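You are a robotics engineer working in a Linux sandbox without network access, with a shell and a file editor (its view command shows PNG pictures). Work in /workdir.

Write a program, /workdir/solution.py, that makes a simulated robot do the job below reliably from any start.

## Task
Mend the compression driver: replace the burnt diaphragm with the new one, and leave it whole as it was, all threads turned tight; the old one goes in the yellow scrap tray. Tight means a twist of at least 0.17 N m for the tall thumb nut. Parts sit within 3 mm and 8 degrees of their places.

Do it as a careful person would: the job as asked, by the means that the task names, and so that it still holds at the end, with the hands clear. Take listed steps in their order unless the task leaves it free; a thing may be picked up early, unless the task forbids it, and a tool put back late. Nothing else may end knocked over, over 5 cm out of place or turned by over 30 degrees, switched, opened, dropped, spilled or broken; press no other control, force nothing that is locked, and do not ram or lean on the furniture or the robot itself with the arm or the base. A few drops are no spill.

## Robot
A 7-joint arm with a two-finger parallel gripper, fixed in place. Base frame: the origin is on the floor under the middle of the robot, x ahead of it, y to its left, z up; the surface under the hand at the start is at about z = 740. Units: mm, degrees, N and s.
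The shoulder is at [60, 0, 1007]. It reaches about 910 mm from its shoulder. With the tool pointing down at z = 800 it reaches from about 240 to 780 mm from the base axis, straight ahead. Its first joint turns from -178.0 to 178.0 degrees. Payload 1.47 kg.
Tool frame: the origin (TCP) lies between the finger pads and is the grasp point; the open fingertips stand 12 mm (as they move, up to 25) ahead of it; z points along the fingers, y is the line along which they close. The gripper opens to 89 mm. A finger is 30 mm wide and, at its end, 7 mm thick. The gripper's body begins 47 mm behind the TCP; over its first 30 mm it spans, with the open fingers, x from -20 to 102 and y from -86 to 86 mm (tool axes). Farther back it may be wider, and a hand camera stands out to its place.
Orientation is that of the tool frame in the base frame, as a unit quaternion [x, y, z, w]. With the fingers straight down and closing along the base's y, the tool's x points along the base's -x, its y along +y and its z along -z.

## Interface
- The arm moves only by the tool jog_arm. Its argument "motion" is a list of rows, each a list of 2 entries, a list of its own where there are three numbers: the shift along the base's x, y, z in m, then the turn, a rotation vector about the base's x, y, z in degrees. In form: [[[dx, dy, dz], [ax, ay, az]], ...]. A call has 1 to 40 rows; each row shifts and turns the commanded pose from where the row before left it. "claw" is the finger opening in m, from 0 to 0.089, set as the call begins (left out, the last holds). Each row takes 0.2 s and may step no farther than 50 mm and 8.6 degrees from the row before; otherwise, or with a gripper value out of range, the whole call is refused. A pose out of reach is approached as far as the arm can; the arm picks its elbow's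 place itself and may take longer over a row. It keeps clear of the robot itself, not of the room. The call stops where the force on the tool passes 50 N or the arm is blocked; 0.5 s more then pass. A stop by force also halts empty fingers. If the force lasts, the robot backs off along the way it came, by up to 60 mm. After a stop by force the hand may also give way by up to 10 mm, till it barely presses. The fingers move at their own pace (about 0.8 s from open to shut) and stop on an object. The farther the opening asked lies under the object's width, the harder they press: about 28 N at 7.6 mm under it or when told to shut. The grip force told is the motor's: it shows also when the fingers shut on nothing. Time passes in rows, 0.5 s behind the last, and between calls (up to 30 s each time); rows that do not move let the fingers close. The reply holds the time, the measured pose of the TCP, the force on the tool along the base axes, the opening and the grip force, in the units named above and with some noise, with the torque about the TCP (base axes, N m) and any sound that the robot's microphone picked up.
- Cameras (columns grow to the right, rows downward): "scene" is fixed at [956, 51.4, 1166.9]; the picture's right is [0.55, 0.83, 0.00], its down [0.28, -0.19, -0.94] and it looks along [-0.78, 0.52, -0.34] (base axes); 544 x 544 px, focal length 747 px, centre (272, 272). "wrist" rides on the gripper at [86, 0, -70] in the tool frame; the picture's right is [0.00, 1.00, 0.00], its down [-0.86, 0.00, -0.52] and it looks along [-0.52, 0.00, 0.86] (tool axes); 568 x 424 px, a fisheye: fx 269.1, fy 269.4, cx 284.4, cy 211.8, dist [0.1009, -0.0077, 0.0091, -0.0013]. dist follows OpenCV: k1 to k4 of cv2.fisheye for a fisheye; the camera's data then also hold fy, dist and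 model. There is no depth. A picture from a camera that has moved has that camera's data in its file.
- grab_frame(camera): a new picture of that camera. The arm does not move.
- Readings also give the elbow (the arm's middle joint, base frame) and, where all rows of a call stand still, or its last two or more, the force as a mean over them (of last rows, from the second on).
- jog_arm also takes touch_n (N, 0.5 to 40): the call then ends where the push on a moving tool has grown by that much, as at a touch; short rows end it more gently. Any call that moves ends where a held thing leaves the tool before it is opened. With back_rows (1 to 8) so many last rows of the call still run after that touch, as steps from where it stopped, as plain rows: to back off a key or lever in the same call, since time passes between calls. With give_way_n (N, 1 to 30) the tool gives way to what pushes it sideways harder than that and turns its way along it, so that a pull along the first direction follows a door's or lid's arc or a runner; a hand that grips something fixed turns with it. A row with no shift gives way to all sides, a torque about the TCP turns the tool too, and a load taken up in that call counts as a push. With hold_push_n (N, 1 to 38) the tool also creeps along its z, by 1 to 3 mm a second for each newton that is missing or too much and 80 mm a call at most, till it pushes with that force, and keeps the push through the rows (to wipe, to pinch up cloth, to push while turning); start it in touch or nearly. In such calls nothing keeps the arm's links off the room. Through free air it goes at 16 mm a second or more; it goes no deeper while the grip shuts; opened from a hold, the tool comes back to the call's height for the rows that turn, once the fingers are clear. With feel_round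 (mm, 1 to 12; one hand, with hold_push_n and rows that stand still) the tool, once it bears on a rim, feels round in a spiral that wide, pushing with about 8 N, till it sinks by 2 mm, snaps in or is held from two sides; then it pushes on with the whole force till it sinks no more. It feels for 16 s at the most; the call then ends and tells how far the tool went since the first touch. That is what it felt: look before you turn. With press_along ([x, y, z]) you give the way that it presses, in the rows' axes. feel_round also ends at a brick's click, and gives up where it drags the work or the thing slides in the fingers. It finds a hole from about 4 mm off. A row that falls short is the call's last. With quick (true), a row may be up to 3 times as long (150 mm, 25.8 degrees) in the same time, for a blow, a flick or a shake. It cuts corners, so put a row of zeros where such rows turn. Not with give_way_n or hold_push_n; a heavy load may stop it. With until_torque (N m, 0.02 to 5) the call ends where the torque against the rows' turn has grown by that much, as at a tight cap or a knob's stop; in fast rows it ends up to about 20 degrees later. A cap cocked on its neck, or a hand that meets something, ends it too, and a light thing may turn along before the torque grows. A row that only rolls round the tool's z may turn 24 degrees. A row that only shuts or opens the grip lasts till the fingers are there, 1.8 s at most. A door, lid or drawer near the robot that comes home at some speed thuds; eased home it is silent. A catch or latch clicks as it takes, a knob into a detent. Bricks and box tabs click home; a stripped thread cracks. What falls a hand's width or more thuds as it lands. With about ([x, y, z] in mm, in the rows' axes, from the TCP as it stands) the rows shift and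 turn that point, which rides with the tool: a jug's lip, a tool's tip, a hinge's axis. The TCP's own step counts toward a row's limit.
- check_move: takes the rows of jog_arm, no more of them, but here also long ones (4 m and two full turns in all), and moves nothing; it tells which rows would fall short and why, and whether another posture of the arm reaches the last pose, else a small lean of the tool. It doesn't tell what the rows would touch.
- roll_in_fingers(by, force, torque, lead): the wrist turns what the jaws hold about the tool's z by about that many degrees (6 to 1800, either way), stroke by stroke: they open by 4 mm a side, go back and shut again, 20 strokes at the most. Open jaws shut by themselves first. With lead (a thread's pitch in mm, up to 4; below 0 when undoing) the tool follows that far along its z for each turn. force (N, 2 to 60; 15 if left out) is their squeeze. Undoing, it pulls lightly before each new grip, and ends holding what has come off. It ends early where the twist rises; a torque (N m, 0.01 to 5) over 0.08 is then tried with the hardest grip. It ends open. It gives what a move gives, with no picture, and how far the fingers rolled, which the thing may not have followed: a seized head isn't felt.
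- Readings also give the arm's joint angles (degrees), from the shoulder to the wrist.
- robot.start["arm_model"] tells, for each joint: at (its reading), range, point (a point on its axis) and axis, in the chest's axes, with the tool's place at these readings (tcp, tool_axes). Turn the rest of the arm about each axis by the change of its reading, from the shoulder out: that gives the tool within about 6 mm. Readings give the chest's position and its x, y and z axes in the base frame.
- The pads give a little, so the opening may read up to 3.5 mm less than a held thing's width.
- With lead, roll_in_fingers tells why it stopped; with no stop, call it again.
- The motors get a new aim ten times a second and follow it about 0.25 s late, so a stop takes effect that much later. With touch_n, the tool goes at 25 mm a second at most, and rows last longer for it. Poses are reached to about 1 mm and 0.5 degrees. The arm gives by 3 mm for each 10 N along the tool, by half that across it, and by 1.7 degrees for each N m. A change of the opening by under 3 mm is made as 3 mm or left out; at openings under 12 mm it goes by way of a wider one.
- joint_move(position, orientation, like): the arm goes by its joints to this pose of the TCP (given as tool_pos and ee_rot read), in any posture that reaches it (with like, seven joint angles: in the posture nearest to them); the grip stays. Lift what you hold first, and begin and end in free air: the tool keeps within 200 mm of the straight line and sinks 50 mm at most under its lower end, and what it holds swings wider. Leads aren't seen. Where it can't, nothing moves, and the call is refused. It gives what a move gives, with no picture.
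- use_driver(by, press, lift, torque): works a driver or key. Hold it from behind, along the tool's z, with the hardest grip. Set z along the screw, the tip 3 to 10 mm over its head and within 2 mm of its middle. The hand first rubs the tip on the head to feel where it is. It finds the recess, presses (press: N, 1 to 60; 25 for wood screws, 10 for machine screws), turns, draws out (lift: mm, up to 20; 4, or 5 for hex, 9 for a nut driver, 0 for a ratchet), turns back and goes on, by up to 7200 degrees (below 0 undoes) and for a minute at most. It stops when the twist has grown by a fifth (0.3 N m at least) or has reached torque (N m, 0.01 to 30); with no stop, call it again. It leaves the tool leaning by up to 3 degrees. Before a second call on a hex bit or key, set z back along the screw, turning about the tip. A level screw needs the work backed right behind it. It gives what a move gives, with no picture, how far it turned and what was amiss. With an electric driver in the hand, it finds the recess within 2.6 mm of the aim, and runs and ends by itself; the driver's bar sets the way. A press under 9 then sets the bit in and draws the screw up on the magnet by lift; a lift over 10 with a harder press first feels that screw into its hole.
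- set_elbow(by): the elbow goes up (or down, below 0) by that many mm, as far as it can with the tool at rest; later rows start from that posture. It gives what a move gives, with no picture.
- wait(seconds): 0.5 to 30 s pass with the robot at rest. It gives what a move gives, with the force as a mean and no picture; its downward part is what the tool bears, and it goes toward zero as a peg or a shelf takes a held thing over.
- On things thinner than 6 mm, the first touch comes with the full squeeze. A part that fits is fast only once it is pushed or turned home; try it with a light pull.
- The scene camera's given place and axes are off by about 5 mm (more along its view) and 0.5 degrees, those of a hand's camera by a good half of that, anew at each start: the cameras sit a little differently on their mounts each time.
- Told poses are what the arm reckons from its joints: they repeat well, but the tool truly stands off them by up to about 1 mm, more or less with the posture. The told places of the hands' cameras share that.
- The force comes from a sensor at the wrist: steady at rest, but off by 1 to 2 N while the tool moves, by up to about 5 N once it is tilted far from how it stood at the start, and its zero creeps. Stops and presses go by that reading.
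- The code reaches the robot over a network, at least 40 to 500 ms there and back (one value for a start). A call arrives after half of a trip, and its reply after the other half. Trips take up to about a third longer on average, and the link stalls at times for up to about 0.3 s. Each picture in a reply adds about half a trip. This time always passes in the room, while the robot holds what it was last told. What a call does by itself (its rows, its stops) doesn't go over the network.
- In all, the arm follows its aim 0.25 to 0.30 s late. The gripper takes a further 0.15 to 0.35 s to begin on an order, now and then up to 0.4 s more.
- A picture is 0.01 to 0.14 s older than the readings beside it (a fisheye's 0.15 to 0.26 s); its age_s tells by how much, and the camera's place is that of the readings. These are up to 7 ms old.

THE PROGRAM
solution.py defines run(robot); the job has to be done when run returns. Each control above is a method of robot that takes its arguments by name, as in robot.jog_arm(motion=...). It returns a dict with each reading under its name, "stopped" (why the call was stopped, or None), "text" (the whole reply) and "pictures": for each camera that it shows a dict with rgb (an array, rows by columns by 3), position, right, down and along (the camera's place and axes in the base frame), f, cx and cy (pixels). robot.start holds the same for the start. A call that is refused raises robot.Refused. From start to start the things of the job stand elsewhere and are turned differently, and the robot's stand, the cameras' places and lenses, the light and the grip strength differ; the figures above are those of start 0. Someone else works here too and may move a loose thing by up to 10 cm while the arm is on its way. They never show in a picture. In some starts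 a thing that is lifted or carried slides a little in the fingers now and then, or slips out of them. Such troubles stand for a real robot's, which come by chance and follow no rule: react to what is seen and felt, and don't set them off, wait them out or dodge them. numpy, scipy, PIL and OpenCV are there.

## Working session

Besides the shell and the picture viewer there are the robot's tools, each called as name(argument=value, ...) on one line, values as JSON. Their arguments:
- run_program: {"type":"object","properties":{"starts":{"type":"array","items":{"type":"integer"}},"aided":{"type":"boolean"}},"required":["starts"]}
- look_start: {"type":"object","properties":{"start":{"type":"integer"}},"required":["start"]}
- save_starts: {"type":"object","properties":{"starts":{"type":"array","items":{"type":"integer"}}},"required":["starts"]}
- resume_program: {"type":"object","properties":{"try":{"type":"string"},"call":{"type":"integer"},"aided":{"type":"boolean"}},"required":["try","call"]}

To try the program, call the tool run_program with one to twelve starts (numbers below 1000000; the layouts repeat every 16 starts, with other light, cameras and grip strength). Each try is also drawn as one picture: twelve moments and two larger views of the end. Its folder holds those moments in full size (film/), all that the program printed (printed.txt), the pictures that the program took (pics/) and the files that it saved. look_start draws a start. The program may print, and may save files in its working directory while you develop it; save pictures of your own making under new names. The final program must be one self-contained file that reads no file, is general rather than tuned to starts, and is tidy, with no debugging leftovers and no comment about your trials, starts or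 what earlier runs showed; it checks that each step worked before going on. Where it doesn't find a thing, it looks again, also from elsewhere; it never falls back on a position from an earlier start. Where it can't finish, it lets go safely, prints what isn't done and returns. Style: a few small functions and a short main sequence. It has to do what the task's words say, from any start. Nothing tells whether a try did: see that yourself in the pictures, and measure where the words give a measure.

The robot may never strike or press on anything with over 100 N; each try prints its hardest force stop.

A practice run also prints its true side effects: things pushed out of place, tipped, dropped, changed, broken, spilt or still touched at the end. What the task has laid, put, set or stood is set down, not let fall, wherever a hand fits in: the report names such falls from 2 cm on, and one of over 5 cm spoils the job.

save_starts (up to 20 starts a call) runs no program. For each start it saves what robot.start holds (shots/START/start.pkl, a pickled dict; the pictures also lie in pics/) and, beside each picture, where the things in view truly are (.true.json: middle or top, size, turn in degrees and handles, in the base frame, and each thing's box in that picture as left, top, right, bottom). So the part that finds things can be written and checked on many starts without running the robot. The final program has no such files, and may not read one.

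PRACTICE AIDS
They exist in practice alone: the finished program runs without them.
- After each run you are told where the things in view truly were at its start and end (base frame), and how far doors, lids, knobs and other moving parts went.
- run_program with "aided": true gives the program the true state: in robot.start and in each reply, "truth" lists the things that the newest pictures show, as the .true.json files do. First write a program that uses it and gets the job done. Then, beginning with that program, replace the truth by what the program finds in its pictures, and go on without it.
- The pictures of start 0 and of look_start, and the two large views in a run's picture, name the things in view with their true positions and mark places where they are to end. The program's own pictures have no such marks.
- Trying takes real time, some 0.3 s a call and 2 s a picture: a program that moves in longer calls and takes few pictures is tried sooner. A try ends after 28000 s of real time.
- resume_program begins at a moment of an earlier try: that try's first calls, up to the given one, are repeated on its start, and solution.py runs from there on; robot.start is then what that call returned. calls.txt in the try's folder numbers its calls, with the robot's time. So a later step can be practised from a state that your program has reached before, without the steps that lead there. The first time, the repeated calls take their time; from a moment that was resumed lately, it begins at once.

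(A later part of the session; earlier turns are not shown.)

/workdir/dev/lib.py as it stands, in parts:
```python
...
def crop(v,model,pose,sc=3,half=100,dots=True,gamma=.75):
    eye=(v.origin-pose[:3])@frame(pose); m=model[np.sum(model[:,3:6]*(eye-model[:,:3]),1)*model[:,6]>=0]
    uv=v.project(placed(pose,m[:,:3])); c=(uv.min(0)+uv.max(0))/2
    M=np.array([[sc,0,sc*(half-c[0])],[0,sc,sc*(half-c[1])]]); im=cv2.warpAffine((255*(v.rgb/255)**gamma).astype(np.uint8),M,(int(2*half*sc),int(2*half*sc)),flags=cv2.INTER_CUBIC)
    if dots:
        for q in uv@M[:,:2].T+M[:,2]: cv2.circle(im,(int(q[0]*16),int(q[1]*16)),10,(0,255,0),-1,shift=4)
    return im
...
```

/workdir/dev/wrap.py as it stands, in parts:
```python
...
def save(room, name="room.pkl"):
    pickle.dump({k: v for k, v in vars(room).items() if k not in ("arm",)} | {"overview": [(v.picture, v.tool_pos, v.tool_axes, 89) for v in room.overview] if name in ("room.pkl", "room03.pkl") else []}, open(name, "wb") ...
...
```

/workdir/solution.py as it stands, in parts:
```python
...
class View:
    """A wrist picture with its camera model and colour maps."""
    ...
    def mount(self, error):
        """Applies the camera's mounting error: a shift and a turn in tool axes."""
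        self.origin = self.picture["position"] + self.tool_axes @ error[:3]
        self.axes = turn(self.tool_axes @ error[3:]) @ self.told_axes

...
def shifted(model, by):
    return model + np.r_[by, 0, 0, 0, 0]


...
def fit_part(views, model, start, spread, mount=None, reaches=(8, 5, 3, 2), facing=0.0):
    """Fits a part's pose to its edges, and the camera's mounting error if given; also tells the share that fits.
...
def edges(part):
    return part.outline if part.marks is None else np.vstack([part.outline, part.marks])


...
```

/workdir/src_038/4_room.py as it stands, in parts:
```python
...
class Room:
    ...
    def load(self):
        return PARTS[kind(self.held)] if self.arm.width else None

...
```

View /workdir/runs/039_start204/film.png

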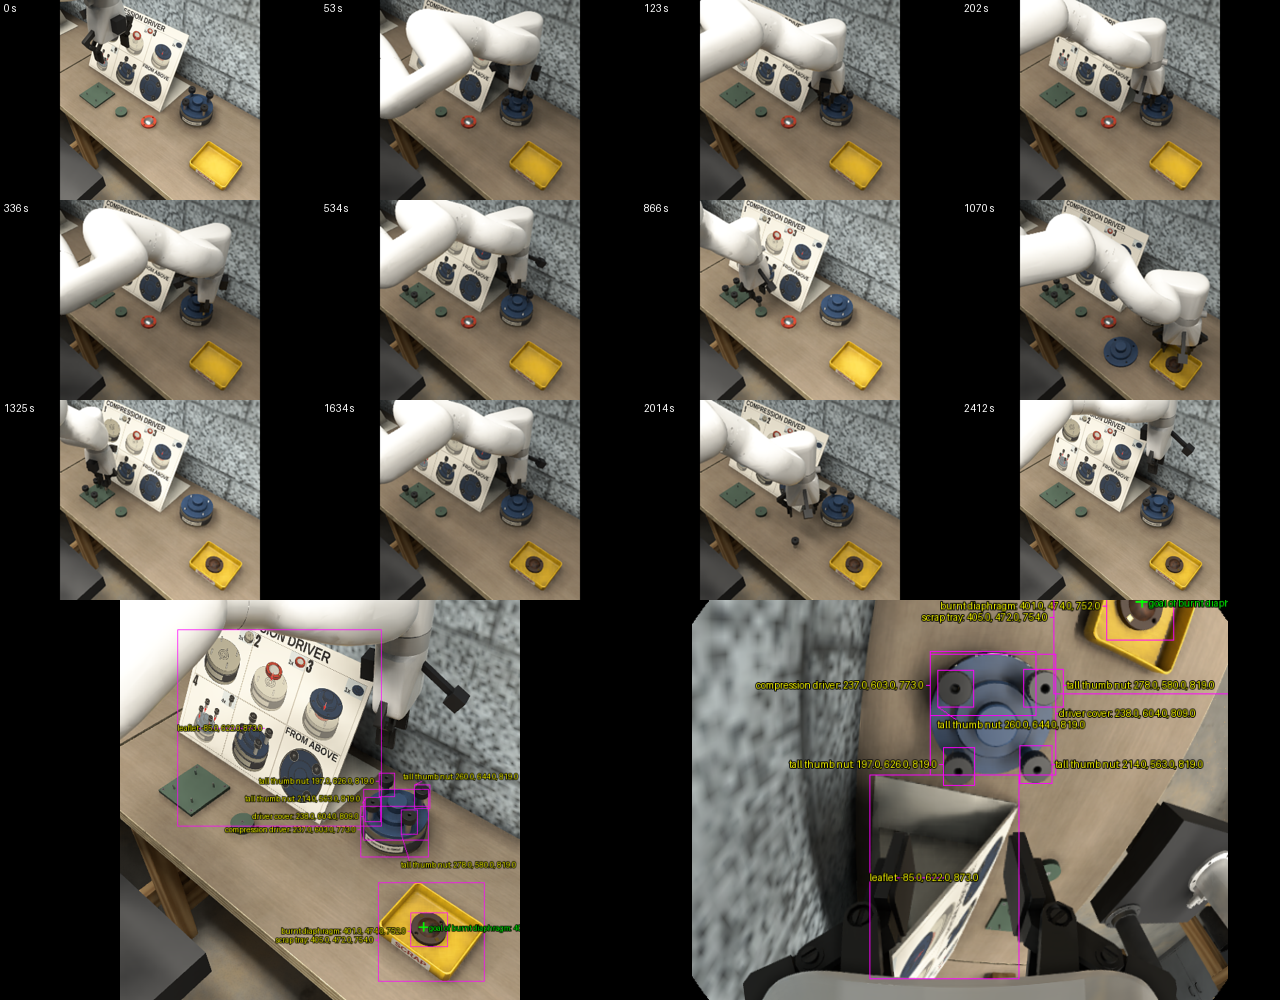

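```bash
cd /workdir && ls runs/039_start204 runs/039_start204/pics | head -40; head -30 runs/039_start204/calls.txt | cut -c1-220
```

```text
runs/039_start204:
calls.txt
film
film.png
pics
printed.txt
solution.py

runs/039_start204/pics:
000_scene.json
000_scene.png
000_wrist.json
000_wrist.png
006_wrist.json
006_wrist.png
009_wrist.json
009_wrist.png
013_wrist.json
013_wrist.png
016_wrist.json
016_wrist.png
022_wrist.json
022_wrist.png
028_wrist.json
028_wrist.png
034_wrist.json
034_wrist.png
040_wrist.json
040_wrist.png
051_wrist.json
051_wrist.png
057_wrist.json
057_wrist.png
062_wrist.json
062_wrist.png
067_wrist.json
067_wrist.png
073_wrist.json
073_wrist.png
1002_wrist.json
1 1.5 s jog_arm
2 4.1 s jog_arm
3 5.2 s jog_arm
4 6.4 s jog_arm
5 6.7 s grab_frame
6 8.5 s jog_arm
7 9.7 s jog_arm
8 9.9 s grab_frame
9 12.0 s jog_arm
10 13.2 s jog_arm
11 13.5 s grab_frame
12 15.3 s jog_arm
13 16.5 s jog_arm
14 16.8 s grab_frame
15 23.5 s check_move
16 27.4 s jog_arm
17 28.6 s jog_arm
18 28.9 s grab_frame
19 29.4 s check_move
20 34.2 s jog_arm
21 35.4 s set_elbow
22 36.7 s jog_arm
23 36.9 s grab_frame
24 38.6 s set_elbow
25 38.9 s check_move
26 40.3 s jog_arm
27 41.5 s jog_arm
28 41.8 s grab_frame
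29 42.4 s check_move
30 45.6 s jog_arm
```

```bash
cd /workdir && cp solution.py solution_039.py && cat runs/039_start204/printed.txt; awk '{print $4}' runs/039_start204/calls.txt | sort | uniq -c; awk 'NF>4' runs/039_start204/calls.txt | head; ls runs/039_start204/film; python3 - <<'E'
from PIL import Image, ImageDraw
import glob
ims=[]
for s in range(193,205):
    im=Image.open(f'runs/039_start{s}/film.png').convert('RGB').crop((120,600,520,1000))
    ImageDraw.Draw(im).text((4,4),str(s),fill=(255,0,0))
    ims.append(im)
W=Image.new('RGB',(1600,1200))
for i,im in enumerate(ims): W.paste(im,(400*(i%4),400*(i//4)))
W.save('pics/ends039.png')
E
```

```text
the nut slipped from the fingers
the nut slipped from the fingers
the nut slipped from the fingers
the nut slipped from the fingers
the nut slipped from the fingers
nut 1 is tight at 0.28 N m
nut 3 is tight at 0.30 N m
nut 2 is tight at 0.27 N m
nut 4 is tight at 0.28 N m
the driver is mended
    153 check_move
    130 grab_frame
    796 jog_arm
     29 set_elbow
00_0s.png
01_53s.png
02_123s.png
03_202s.png
04_336s.png
05_534s.png
06_866s.png
07_1070s.png
08_1325s.png
09_1634s.png
10_2014s.png
11_2412s.png
```

View /workdir/pics/ends039.png

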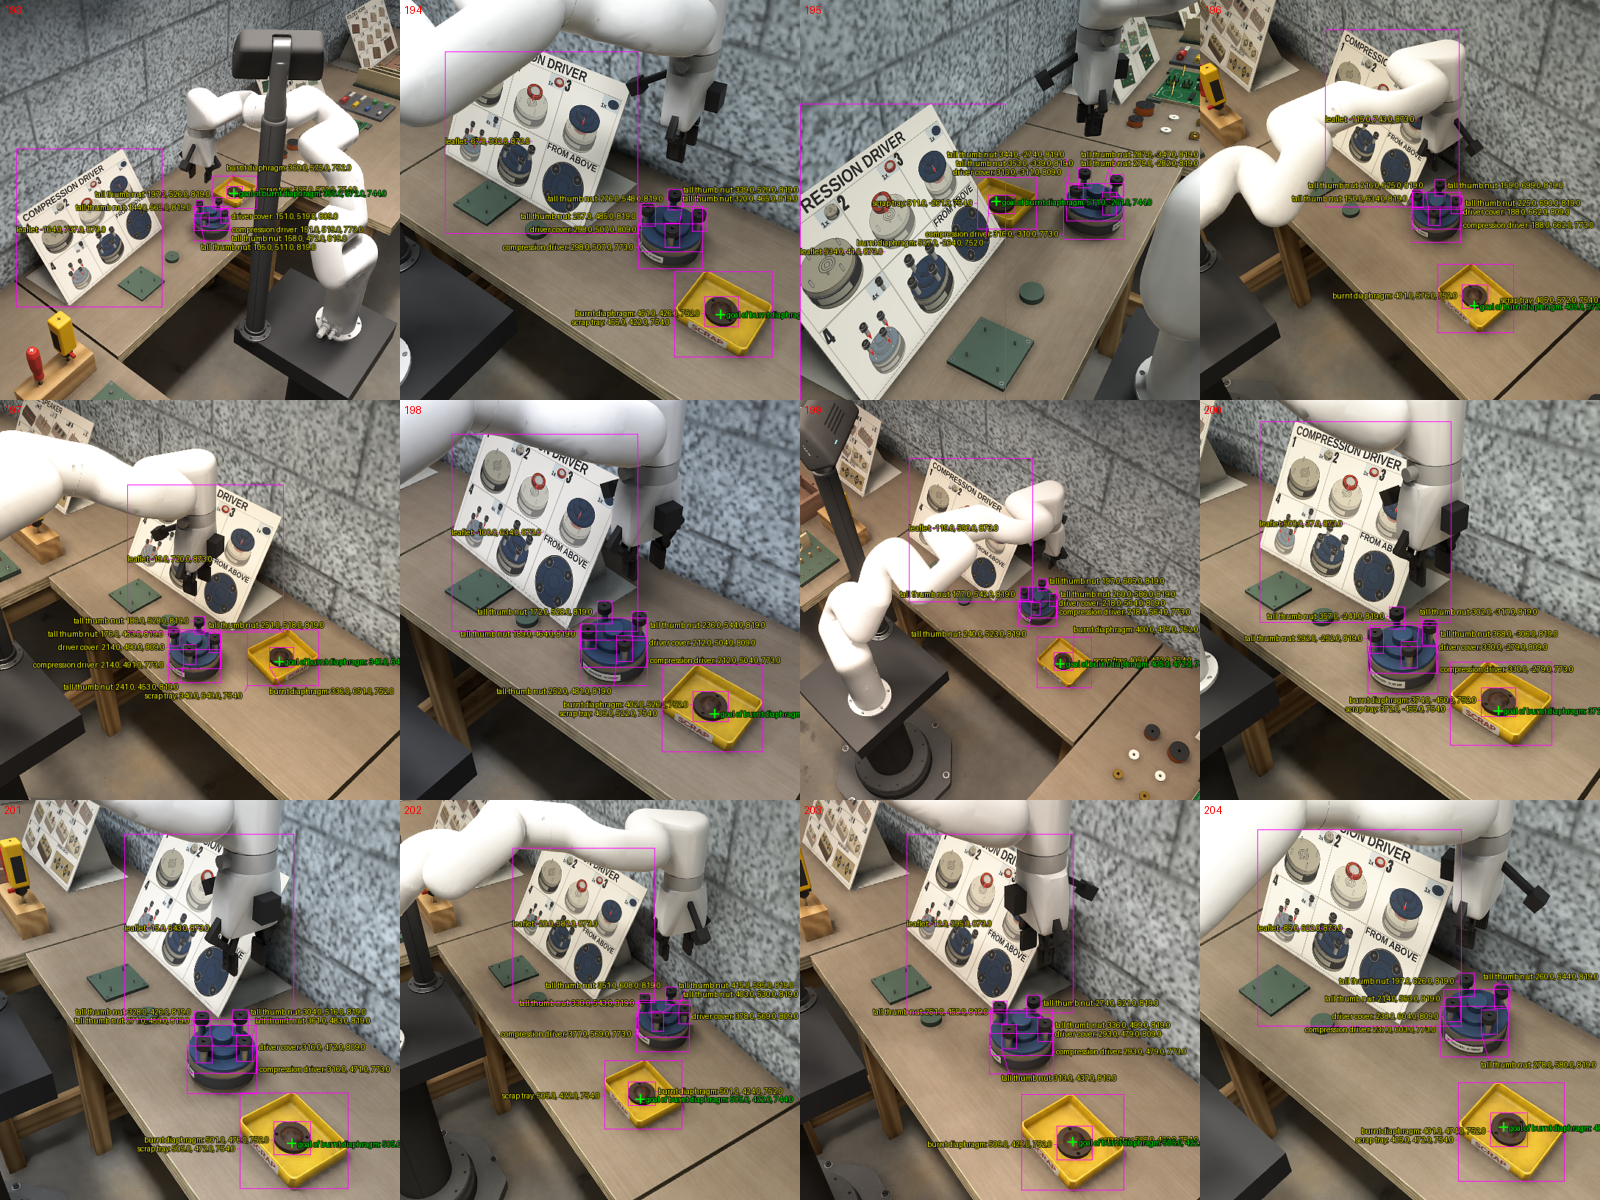

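```bash
cd /workdir && cat runs/039_start204/pics/1002_wrist.json; cat > dev/seat.py <<'E'
"""Top-down crop of the driver from the last wrist picture that shows the red ring in it."""
import sys, glob, json, re, numpy as np, cv2
from PIL import Image, ImageDraw
run=sys.argv[1]; ends=json.loads(sys.argv[2])
def proj(c,P):
    A=np.array([c[k] for k in('right','down','along')]).T
    q=(P-np.array(c['position']))@A; s=np.hypot(q[...,0],q[...,1])+1e-9
    a=np.arctan2(s,q[...,2]); k=a*np.polyval([*c['dist'][::-1],1],a*a)/s
    return np.stack([c['cx']+c['f']*k*q[...,0],c['cy']+c['fy']*k*q[...,1]],-1).astype(np.float32)-.5
tiles=[]
for s,(x,y) in ends.items():
    g=np.linspace(-70,70,350); X,Y=np.meshgrid(x+g,y-g); P=np.dstack([X,Y,0*X+797]); R=np.hypot(X-x,Y-y)
    best=[]
    for f in sorted(glob.glob(f'runs/{run}_start{s}/pics/*_wrist.json'),key=lambda f:int(re.findall(r'(\d+)_wrist',f)[0])):
        c=json.load(open(f)); c=c.get('camera',c)
        if np.linalg.norm(np.array(c['position'])-[x,y,797])>210: continue
        im=cv2.remap(np.array(Image.open(f[:-4]+'png').convert('RGB')),proj(c,P),None,cv2.INTER_CUBIC).astype(float)
        red=((im[...,0]>1.6*im[...,1])&(im[...,0]>70))[(R>20)&(R<26)].mean()
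        if red>.55: best.append((f,im))
    f,im=best[-2] if len(best)>1 else best[-1]
    t=Image.fromarray(im.astype(np.uint8)); ImageDraw.Draw(t).text((4,4),f'{s} '+f.split('/')[-1],fill=(255,255,0)); tiles.append(t)
W=Image.new('RGB',(1400,350*((len(tiles)+3)//4)))
for i,t in enumerate(tiles): W.paste(t,(350*(i%4),350*(i//4)))
W.save('pics/seat.png')
E
python3 dev/seat.py 039 '{"193":[151,519],"194":[298,507],"195":[316,310],"196":[188,662],"197":[214,491],"198":[212,504],"199":[218,564],"200":[330,-279],"201":[316,471],"202":[377,569],"203":[293,479],"204":[235,604]}' 2>&1 | tail -3
```

```text
{"position": [213.3, 517.0, 906.6], "right": [0.9919, -0.1274, -0.0007], "down": [-0.1089, -0.851, 0.5137], "along": [-0.0661, -0.5094, -0.858], "f": 269.1, "cx": 284.4, "cy": 211.8, "fy": 269.4, "dist": [0.1009, -0.0077, 0.0091, -0.0013], "model": "fisheye", "age_s": 0.216}    f,im=best[-2] if len(best)>1 else best[-1]
                                      ~~~~^^^^
IndexError: list index out of range
```

```bash
cd /workdir && python3 dev/seat.py 039 '{"193":[151,519],"194":[298,507],"195":[316,-310],"196":[188,662],"197":[214,491],"198":[212,504],"199":[218,564],"200":[330,-279],"201":[316,471],"202":[377,569],"203":[293,479],"204":[235,604]}' 2>&1 | tail -3
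```

```text
(no output)
```

View /workdir/pics/seat.png

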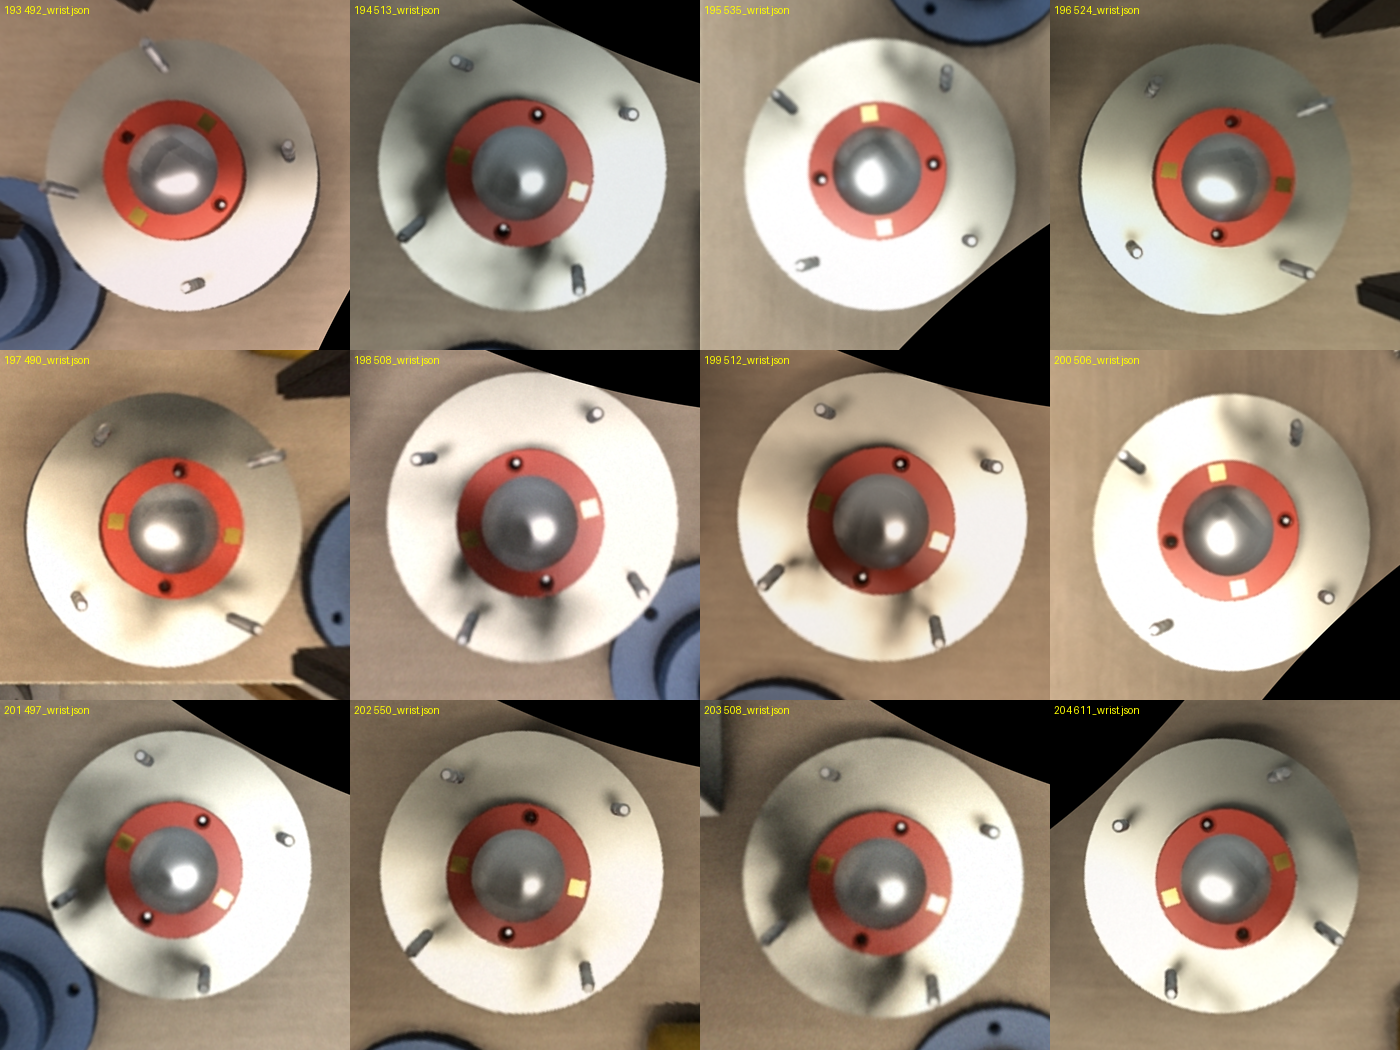

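```bash
cd /workdir && python3 - <<'E'
import glob,re,json
from PIL import Image, ImageDraw
fs=sorted(glob.glob('runs/039_start204/pics/*_wrist.png'),key=lambda f:int(re.findall(r'(\d+)_wrist',f)[0]))
T={int(l.split()[0]):float(l.split()[1]) for l in open('runs/039_start204/calls.txt')}
sel=[f for f in fs if 70<int(re.findall(r'(\d+)_wrist',f)[0])<480]
def sheet(sel,out):
    W=Image.new('RGB',(1704,159*((len(sel)+7)//8)))
    for i,f in enumerate(sel):
        n=int(re.findall(r'(\d+)_wrist',f)[0]); im=Image.open(f).convert('RGB').resize((213,159),Image.LANCZOS)
        ImageDraw.Draw(im).text((20,3),f'{n} {T.get(n-1,0):.0f}s',fill=(255,255,0)); W.paste(im,(213*(i%8),159*(i//8)))
    W.save(out)
sheet(sel,'pics/s204a.png')
sheet([f for f in fs if 600<int(re.findall(r'(\d+)_wrist',f)[0])],'pics/s204b.png')
E
```

```text
(no output)
```

View /workdir/pics/s204a.png

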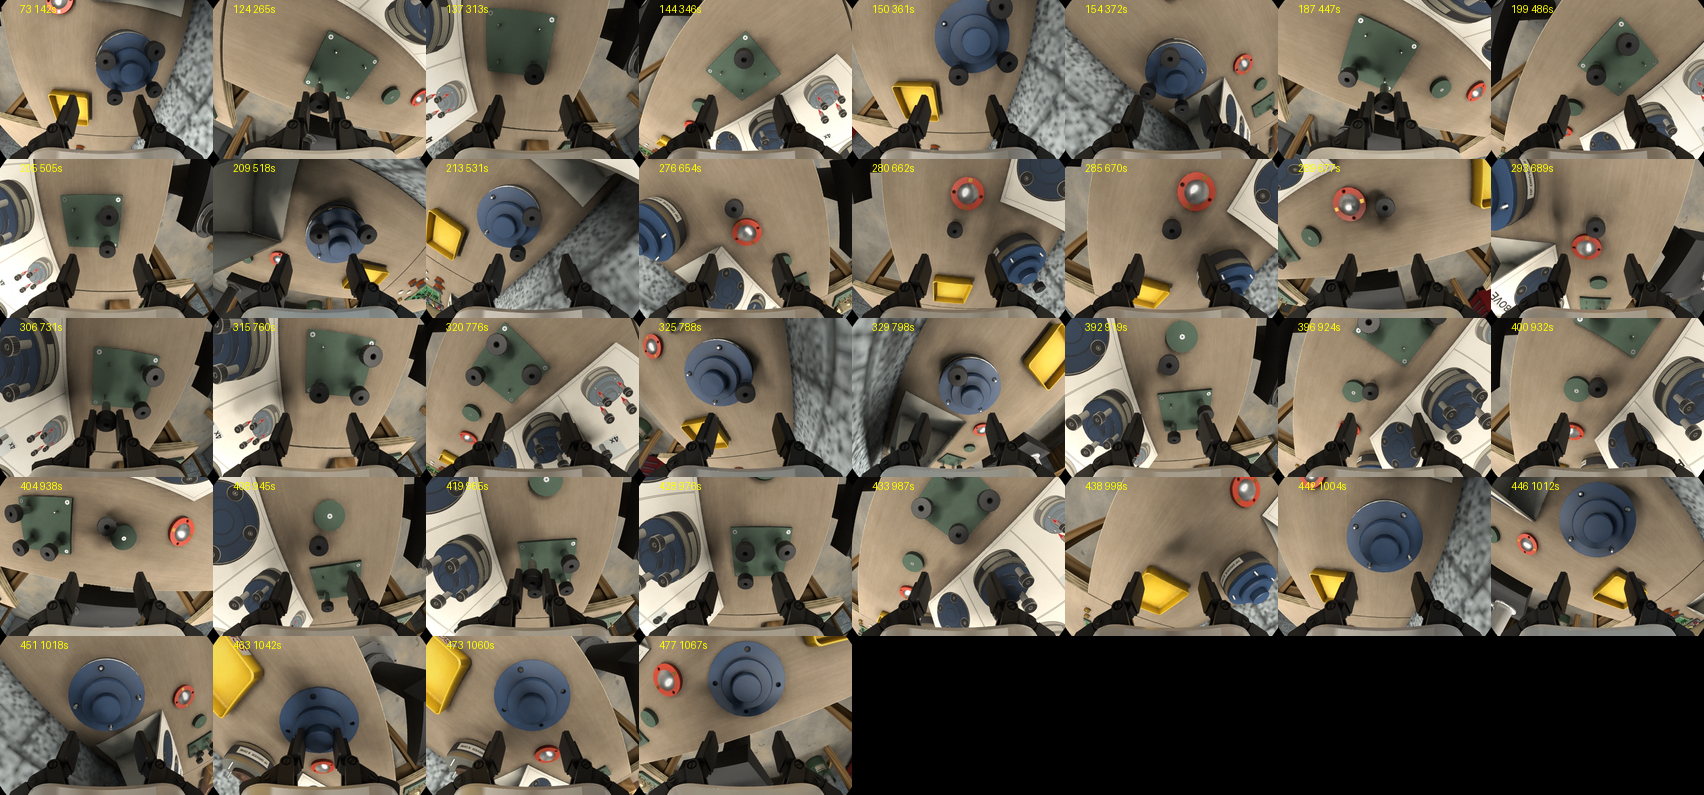

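View /workdir/pics/s204b.png

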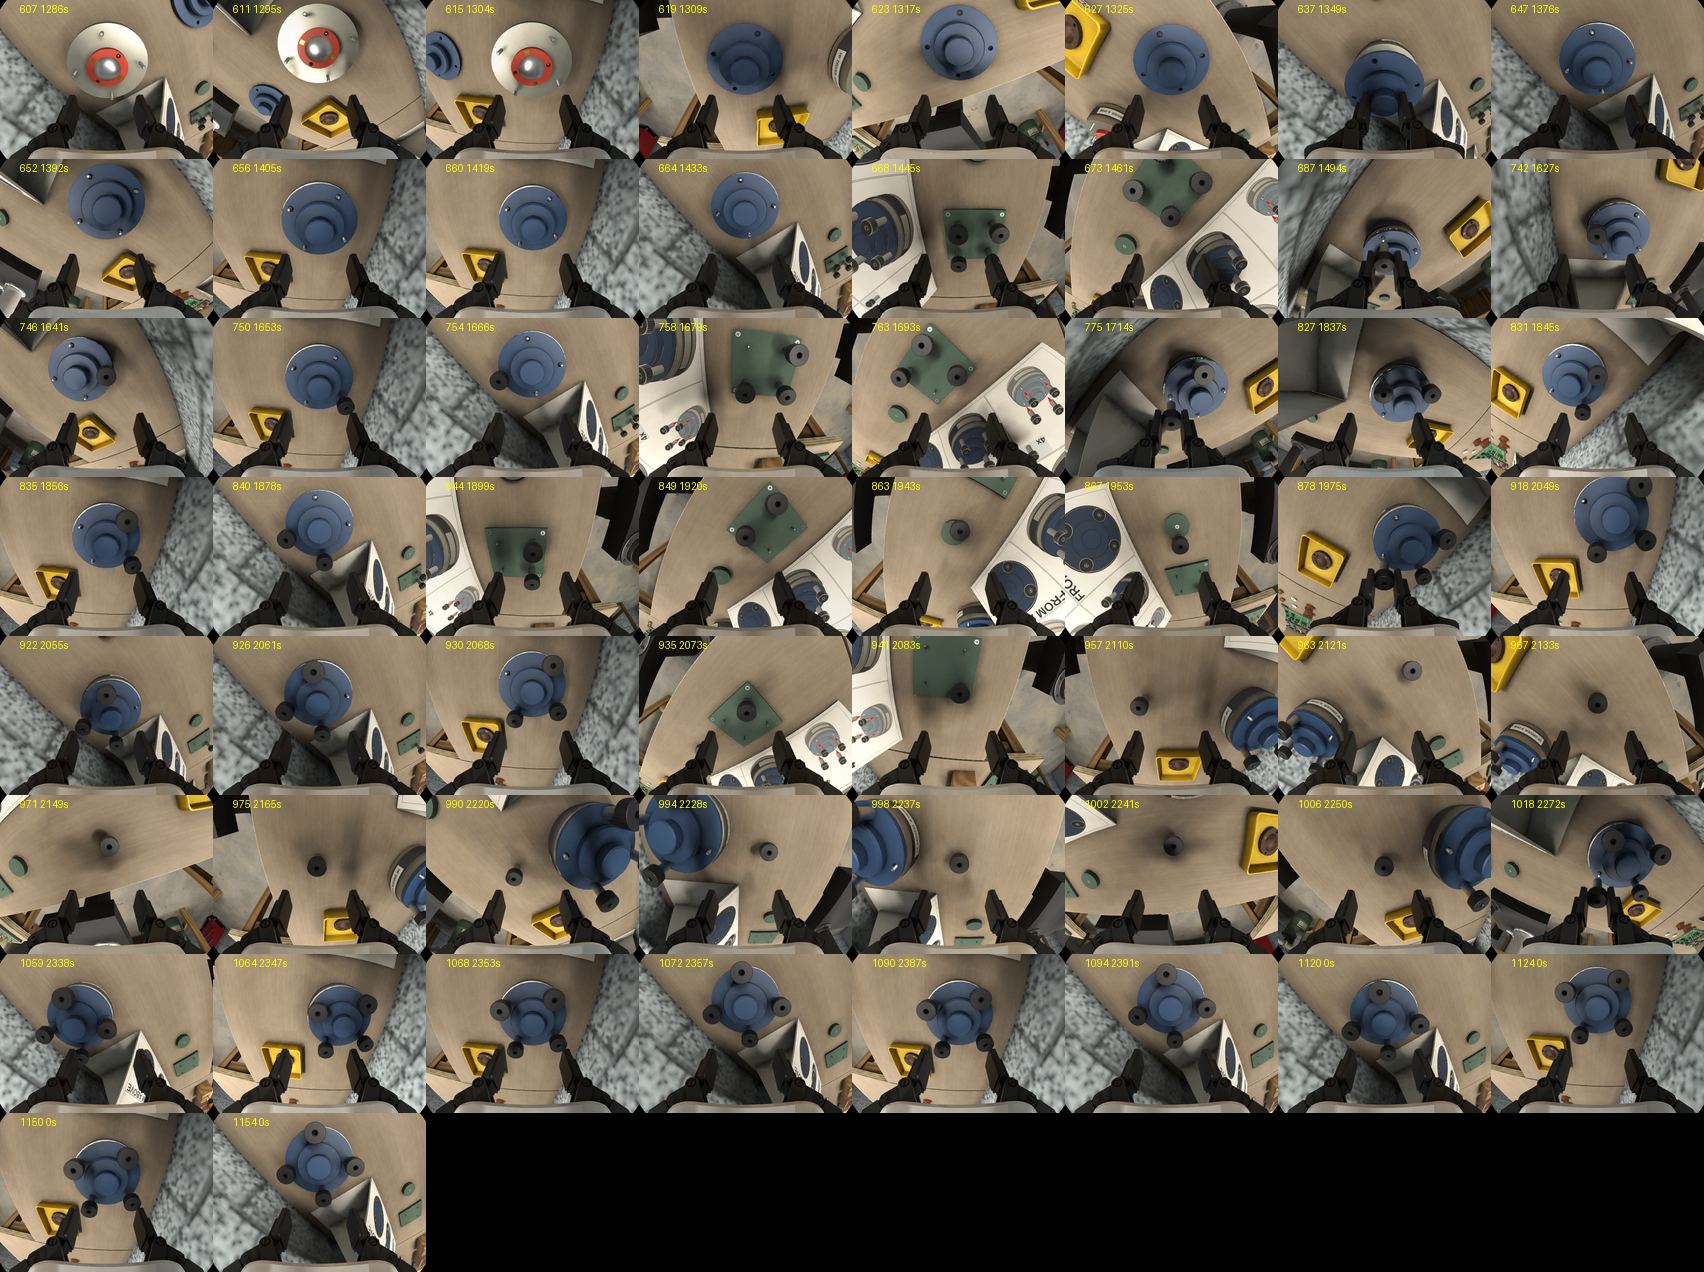

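```bash
cd /workdir && cat > dev/creep.py <<'E'
"""Cover position through a tidy run, from the saved wrist pictures."""
import sys, glob, json, re, importlib.util, numpy as np
from PIL import Image
run=sys.argv[1]; x,y,yaw=map(float,sys.argv[2:5])
sp=importlib.util.spec_from_file_location('S',run+'/solution.py'); S=importlib.util.module_from_spec(sp); sp.loader.exec_module(S)
fs=sorted(glob.glob(run+'/pics/*_wrist.json'),key=lambda f:int(re.findall(r'(\d+)_wrist',f)[0]))
M=np.array([[0,1,0],[-.8572,0,-.515],[-.515,0,.8572]]).T
def view(f):
    c=json.load(open(f)); c['rgb']=np.array(Image.open(f[:-4]+'png').convert('RGB'))
    for k in('position','right','down','along'): c[k]=np.array(c[k])
    A=np.array([c[k] for k in('right','down','along')]).T@M.T
    return S.View(c,c['position']-A@[86,0,-70],A,70,np.zeros(6))
V={int(re.findall(r'(\d+)_wrist',f)[0]):view(f) for f in fs}
d=np.array([x,y,740,0,0,yaw]); near=[n for n,v in V.items() if np.linalg.norm(v.origin-[x,y,830])<230]
fit,sh=S.fit_part([V[n] for n in near[:4]],S.CLOSED_DRIVER,d,[10,10,1,.01,.01,5],np.zeros(6),(12,8,5,3,2))
print(near[:4],fit.round(1),sh); d=fit[:6]
for v in V.values(): v.mount(fit[6:])
for n in near:
    p,s=S.fit_part([V[n]],S.shifted(S.edges(S.COVER),50*S.UP),d,[4,4,.1,.01,.01,3],reaches=(8,5,3,2))
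    if s>.45: print(n,(p-fit[:6])[[0,1,5]].round(1),round(s,2)); d=p
E
python3 dev/creep.py runs/039_start204 233 604 18; python3 -c "
import json;print(json.dumps(json.load(open('start0/pics/000_scene.true.json')))[:1500])" 2>/dev/null; ls start0/pics shots | head
```

```text
[22, 28, 34, 40] [ 2.338e+02  6.041e+02  7.392e+02 -0.000e+00  0.000e+00  1.760e+01
  2.500e+00 -0.000e+00 -0.000e+00 -2.000e-01 -1.000e-01 -0.000e+00] 0.793713163064833
22 [0.  0.  2.6] 0.6
28 [-0.  -0.1  6.4] 0.61
34 [-0.2  0.4  3. ] 0.59
40 [-0.   0.   0.7] 0.6
67 [0.2 0.  2.6] 0.54
73 [-0.1  0.1  3.6] 0.61
150 [-0.3 -0.1  3.2] 0.62
154 [-0.   0.1  2.5] 0.6
209 [-0.3 -0.  -0.1] 0.6
213 [-0.3 -0.1  0.2] 0.69
276 [0.  0.7 0.1] 0.67
280 [ 0.6  0.8 -0.1] 0.55
285 [ 0.1  0.3 -0.4] 0.82
293 [-0.2  0.7  0.5] 0.79
325 [-0.4  0.2  0.1] 0.72
329 [-0.   0.  -0.1] 0.69
442 [-0.3 -0.3  0. ] 0.74
446 [-0.3  0.  -0.3] 0.71
451 [ 0.1 -0.1 -0.2] 0.75
481 [ 1.2 -0.3 -0.2] 0.65
576 [-0.8  0.4 -0.2] 0.75
619 [ 1.  -0.1 -0.2] 0.65
647 [ 0.5  0.9 -0.6] 0.8
652 [ 0.1  0.9 -0.2] 0.77
656 [-0.1  0.7  0.5] 0.74
660 [ 0.2  1.  -0.1] 0.78
664 [ 0.5  0.6 -0.1] 0.75
742 [ 0.2  0.8 -0.4] 0.66
746 [0.3 1.2 0.1] 0.68
750 [0.3 0.9 0.2] 0.71
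754 [ 0.6  0.9 -0.8] 0.75
775 [ 0.3  1.  -0.3] 0.67
827 [ 0.4  1.1 -1.2] 0.6
831 [0.1 0.8 0.3] 0.66
835 [ 0.3  0.8 -0.1] 0.62
840 [ 0.7  0.7 -0.4] 0.69
878 [0.5 0.9 0. ] 0.64
918 [ 4.1 -0.  -1.8] 0.61
922 [ 4.4  0.  -2.8] 0.65
926 [ 4.5 -0.3 -2.7] 0.67
930 [ 4.2 -0.3 -1.6] 0.68
957 [ 5.3  0.8 -2. ] 0.47
963 [ 4.7  0.3 -1.8] 0.48
975 [ 5.4  1.2 -2. ] 0.56
990 [ 4.8 -0.3 -1.8] 0.54
994 [ 4.5 -0.1 -3. ] 0.58
998 [ 4.5  0.1 -3.8] 0.54
1006 [ 5.   0.  -2.5] 0.55
1018 [ 4.2 -0.2 -2.3] 0.62
1059 [ 4.5 -0.1 -5.8] 0.58
1064 [ 4.4 -0.1 -5.8] 0.62
1068 [ 4.2 -0.2 -6.1] 0.6
1072 [ 4.4 -0.4 -5.1] 0.62
1090 [ 4.2 -0.3 -6.1] 0.59
1094 [ 4.5 -0.2 -5.1] 0.63
1120 [ 4.4 -0.4 -5. ] 0.6
1124 [ 3.9 -0.4 -6.6] 0.62
1150 [ 4.2 -0.4 -6.7] 0.6
1154 [ 4.5 -0.3 -5. ] 0.63
shots:
0
1
10
11
12
13
14
15
2
```

View /workdir/start0/pics/000_scene.png

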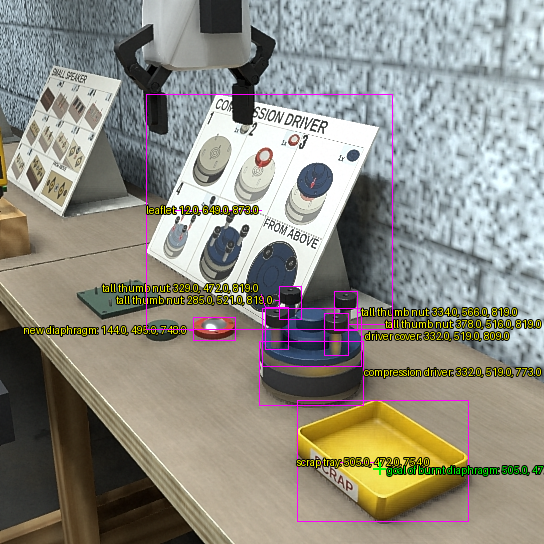

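```bash
cd /workdir && cat dev/build.sh && cat dev/wrap.py && grep -n "LOG(" src/*.py | cut -c1-200 && dev/build.sh
```

```text
#!/bin/bash
# usage: build.sh main.py  -> dev build
cd /workdir; cat src/[1-8]*.py ${1:-src/9_main.py} dev/wrap.py > solution.py; python3 -m py_compile solution.py && wc -l solution.py

# ---- development wrapper
import pickle, time, traceback
np.set_printoptions(precision=2, suppress=True, linewidth=220)
_log = open("log.txt", "w")
def LOG(*a):
    print("##", *[np.round(x, 2) if isinstance(x, (float, np.ndarray)) else x for x in a], file=_log, flush=True)
class Spy:
    def __init__(self, robot):
        self.robot, self.start, self.Refused, self.n, self.last = robot, robot.start, robot.Refused, 0, robot.start
    def __getattr__(self, name):
        def call(**kw):
            if self.n > 2500: raise SystemError("too many calls")
            r = getattr(self.robot, name)(**kw); self.n += 1
            if name == "grab_frame":
                pickle.dump((r, {k: v for k, v in self.last.items() if k != "pictures"}), open("v%03d.pkl" % self.n, "wb"))
                print(self.n, "picture", [(t["name"][:7], t["centre"], t.get("yaw"), t.get("tilt")) for t in r.get("truth", []) if "centre" in t and t["name"][:4] in ("comp","new ","driv","tall","burn")] or "", file=_log, flush=True)
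            elif name == "check_move":
                if "fall short" in r["text"]: print(self.n, "check", len(kw["motion"]), r["text"][:200].replace("\n", " "), file=_log, flush=True)
            elif "tool_pos" in r:
                self.last = r
                R = Rotation.from_quat(r["ee_rot"]).as_matrix()
                m = np.array(kw["motion"]).sum(0) if "motion" in kw else np.zeros((2, 3))
                extra = [l for l in r["text"].split("\n") if l.split(":")[0] not in ("time_s","tool_pos","ee_rot","ft_force","mean force","moment","finger_gap","finger_force","joint angles","stops so far","elbow","chest position","chest axes") and not l.startswith(("joints allow","stopped"))]
                print(self.n, r["time_s"], name[:4], np.round(m[0]*1000,1).tolist(), round(m[1][2]), {k: v for k, v in kw.items() if k != "motion"} or "", "->", r["tool_pos"], "%.1f" % heading(R[:, 0]), "F", r.get("mean force", r["ft_force"]), "M", r["moment"], "g", r["finger_gap"], r["finger_force"], "j", r["joint angles"][2], r["joint angles"][6], (r["stopped"] or "")[:70], extra or "", file=_log, flush=True)
            return r
        return call
_run = run
def run(robot):
    try:
        _run(Spy(robot))
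    except Exception:
        traceback.print_exc(file=_log); _log.flush(); print('CRASHED', traceback.format_exc()[-250:])
def save(room, name="room.pkl"):
    pickle.dump({k: v for k, v in vars(room).items() if k not in ("arm",)} | {"overview": [(v.picture, v.tool_pos, v.tool_axes, 89) for v in room.overview] if name in ("room.pkl", "room03.pkl") else []}, open(name, "wb"))
def restore(robot, path):
    room = Room(Arm(robot)); d = pickle.load(open("/workdir/runs/" + path, "rb"))
    if isinstance(d, tuple): d = dict(zip(("mount", "level", "places", "leaflet", "wall", "wood"), d))
    if not d["overview"] and path[-10:-6] == "room": d["overview"] = pickle.load(open("/workdir/runs/" + path[:-6] + "03.pkl", "rb"))["overview"]
    vars(room).update(d); room.overview = [View(*a, room.mount) for a in room.overview]
    for v in room.overview: room.prepare(v)
    if room.depth is None: find_edges(room)
    if room.arm.reply["finger_force"] > 10 and room.arm.gap > 5: room.arm.width = room.arm.gap
    return room
src/4_room.py:188:        LOG("route", self.held, np.array(route)[:, 2].max() - self.level, (np.array(route)[:, :3] @ self.inward).min() - self.depth[0]) if route and self.load() else None
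src/4_room.py:325:    LOG("edges", room.inward, front, rear)
src/4_room.py:348:        LOG("calib", driver, fit, share)
src/4_room.py:354:            LOG("level", room.level, room.mount)
src/4_room.py:383:        LOG("plate", plate, share)
src/5_parts.py:108:        LOG("locate", name, "last", last[:3], "fit", pose, share)
src/5_parts.py:166:        LOG("grab", name, tool, score.max())
src/5_parts.py:209:    LOG("hold", room.held, room.hold, "->", hold, share)
src/5_parts.py:212:        LOG("    square", hold, share)
src/5_parts.py:229:    LOG("approach", room.held, arm.pos - tool[:3])
src/5_parts.py:322:        LOG("free", ground[best], space[best])
src/5_parts.py:332:        LOG("tray", seen)
src/5_parts.py:348:    LOG("seat", seat)
src/6_nuts.py:76:            LOG("off", name, total, "axis", axis, "seen", nut, "stud", placed(room.places["driver"], STUDS)[NUTS.index(name)])
src/6_nuts.py:92:    LOG("start", over, arm.pos, arm.force)
src/6_nuts.py:111:    LOG("on", room.held, total, stops, "axis", axis, "goal", goal.pose)
src/6_nuts.py:127:    LOG("tight nut 0", zero, np.array(twists))
src/6_nuts.py:160:    LOG("follow", fit - driver, share)
src/7_fallen.py:71:    LOG("stand_up", pose, np.array([way[2].max() for way in ways]))
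src/9_main.py:32:            LOG("=====", _, room.arm.reply["time_s"], save(room, "room%02d.pkl" % done) or "")
src/9_main.py:35:            LOG(traceback.format_exc())
1621 solution.py
```

```bash
cd /workdir && sed -n 845,905p runs/039_start204/calls.txt | tr '\n' ';'; python3 - <<'E'
from PIL import Image
W=Image.new('RGB',(1704,848))
for i,n in enumerate((687,775,878,1018)):
    pass
ims=[Image.open(f'/workdir/runs/039_start204/pics/{n}_wrist.png').convert('RGB').crop((184,180,384,380)).resize((500,500),Image.LANCZOS) for n in (775,878,1018)]
W=Image.new('RGB',(1500,500))
for i,im in enumerate(ims): W.paste(im,(500*i,0))
W.save('/workdir/pics/h204.png')
E
```

```text
845 1907.8 s jog_arm;846 1912.6 s jog_arm;847 1916.8 s jog_arm;848 1920.0 s jog_arm;849 1922.2 s jog_arm;850 1923.6 s jog_arm;851 1923.9 s check_move;852 1928.3 s jog_arm;853 1929.5 s jog_arm;854 1929.8 s grab_frame;855 1930.4 s check_move;856 1937.8 s jog_arm;857 1939.0 s jog_arm;858 1939.3 s grab_frame;859 1940.1 s check_move;860 1941.3 s jog_arm;861 1942.5 s jog_arm;862 1942.7 s grab_frame;863 1943.5 s check_move;864 1951.3 s jog_arm;865 1952.6 s jog_arm;866 1952.9 s grab_frame;867 1954.1 s check_move;868 1960.4 s jog_arm;869 1961.5 s set_elbow;870 1962.7 s jog_arm;871 1963.0 s grab_frame;872 1964.4 s set_elbow;873 1964.8 s check_move;874 1972.2 s jog_arm;875 1973.4 s set_elbow;876 1974.6 s jog_arm;877 1974.9 s grab_frame;878 1976.6 s set_elbow;879 1976.9 s check_move;880 1979.1 s jog_arm;881 1980.2 s set_elbow;882 1981.5 s jog_arm;883 1983.9 s jog_arm;884 1986.1 s jog_arm;885 1988.3 s jog_arm;886 1989.5 s check_move;887 1996.8 s jog_arm;888 1998.0 s jog_arm;889 1998.4 s check_move;890 2002.4 s jog_arm;891 2003.5 s set_elbow;892 2004.7 s jog_arm;893 2005.0 s grab_frame;894 2006.3 s set_elbow;895 2006.8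 s check_move;896 2014.2 s jog_arm;897 2015.5 s jog_arm;898 2015.8 s grab_frame;899 2017.0 s check_move;900 2018.5 s jog_arm;901 2019.8 s jog_arm;902 2020.0 s grab_frame;903 2020.6 s check_move;904 2024.9 s jog_arm;905 2026.1 s jog_arm;
```

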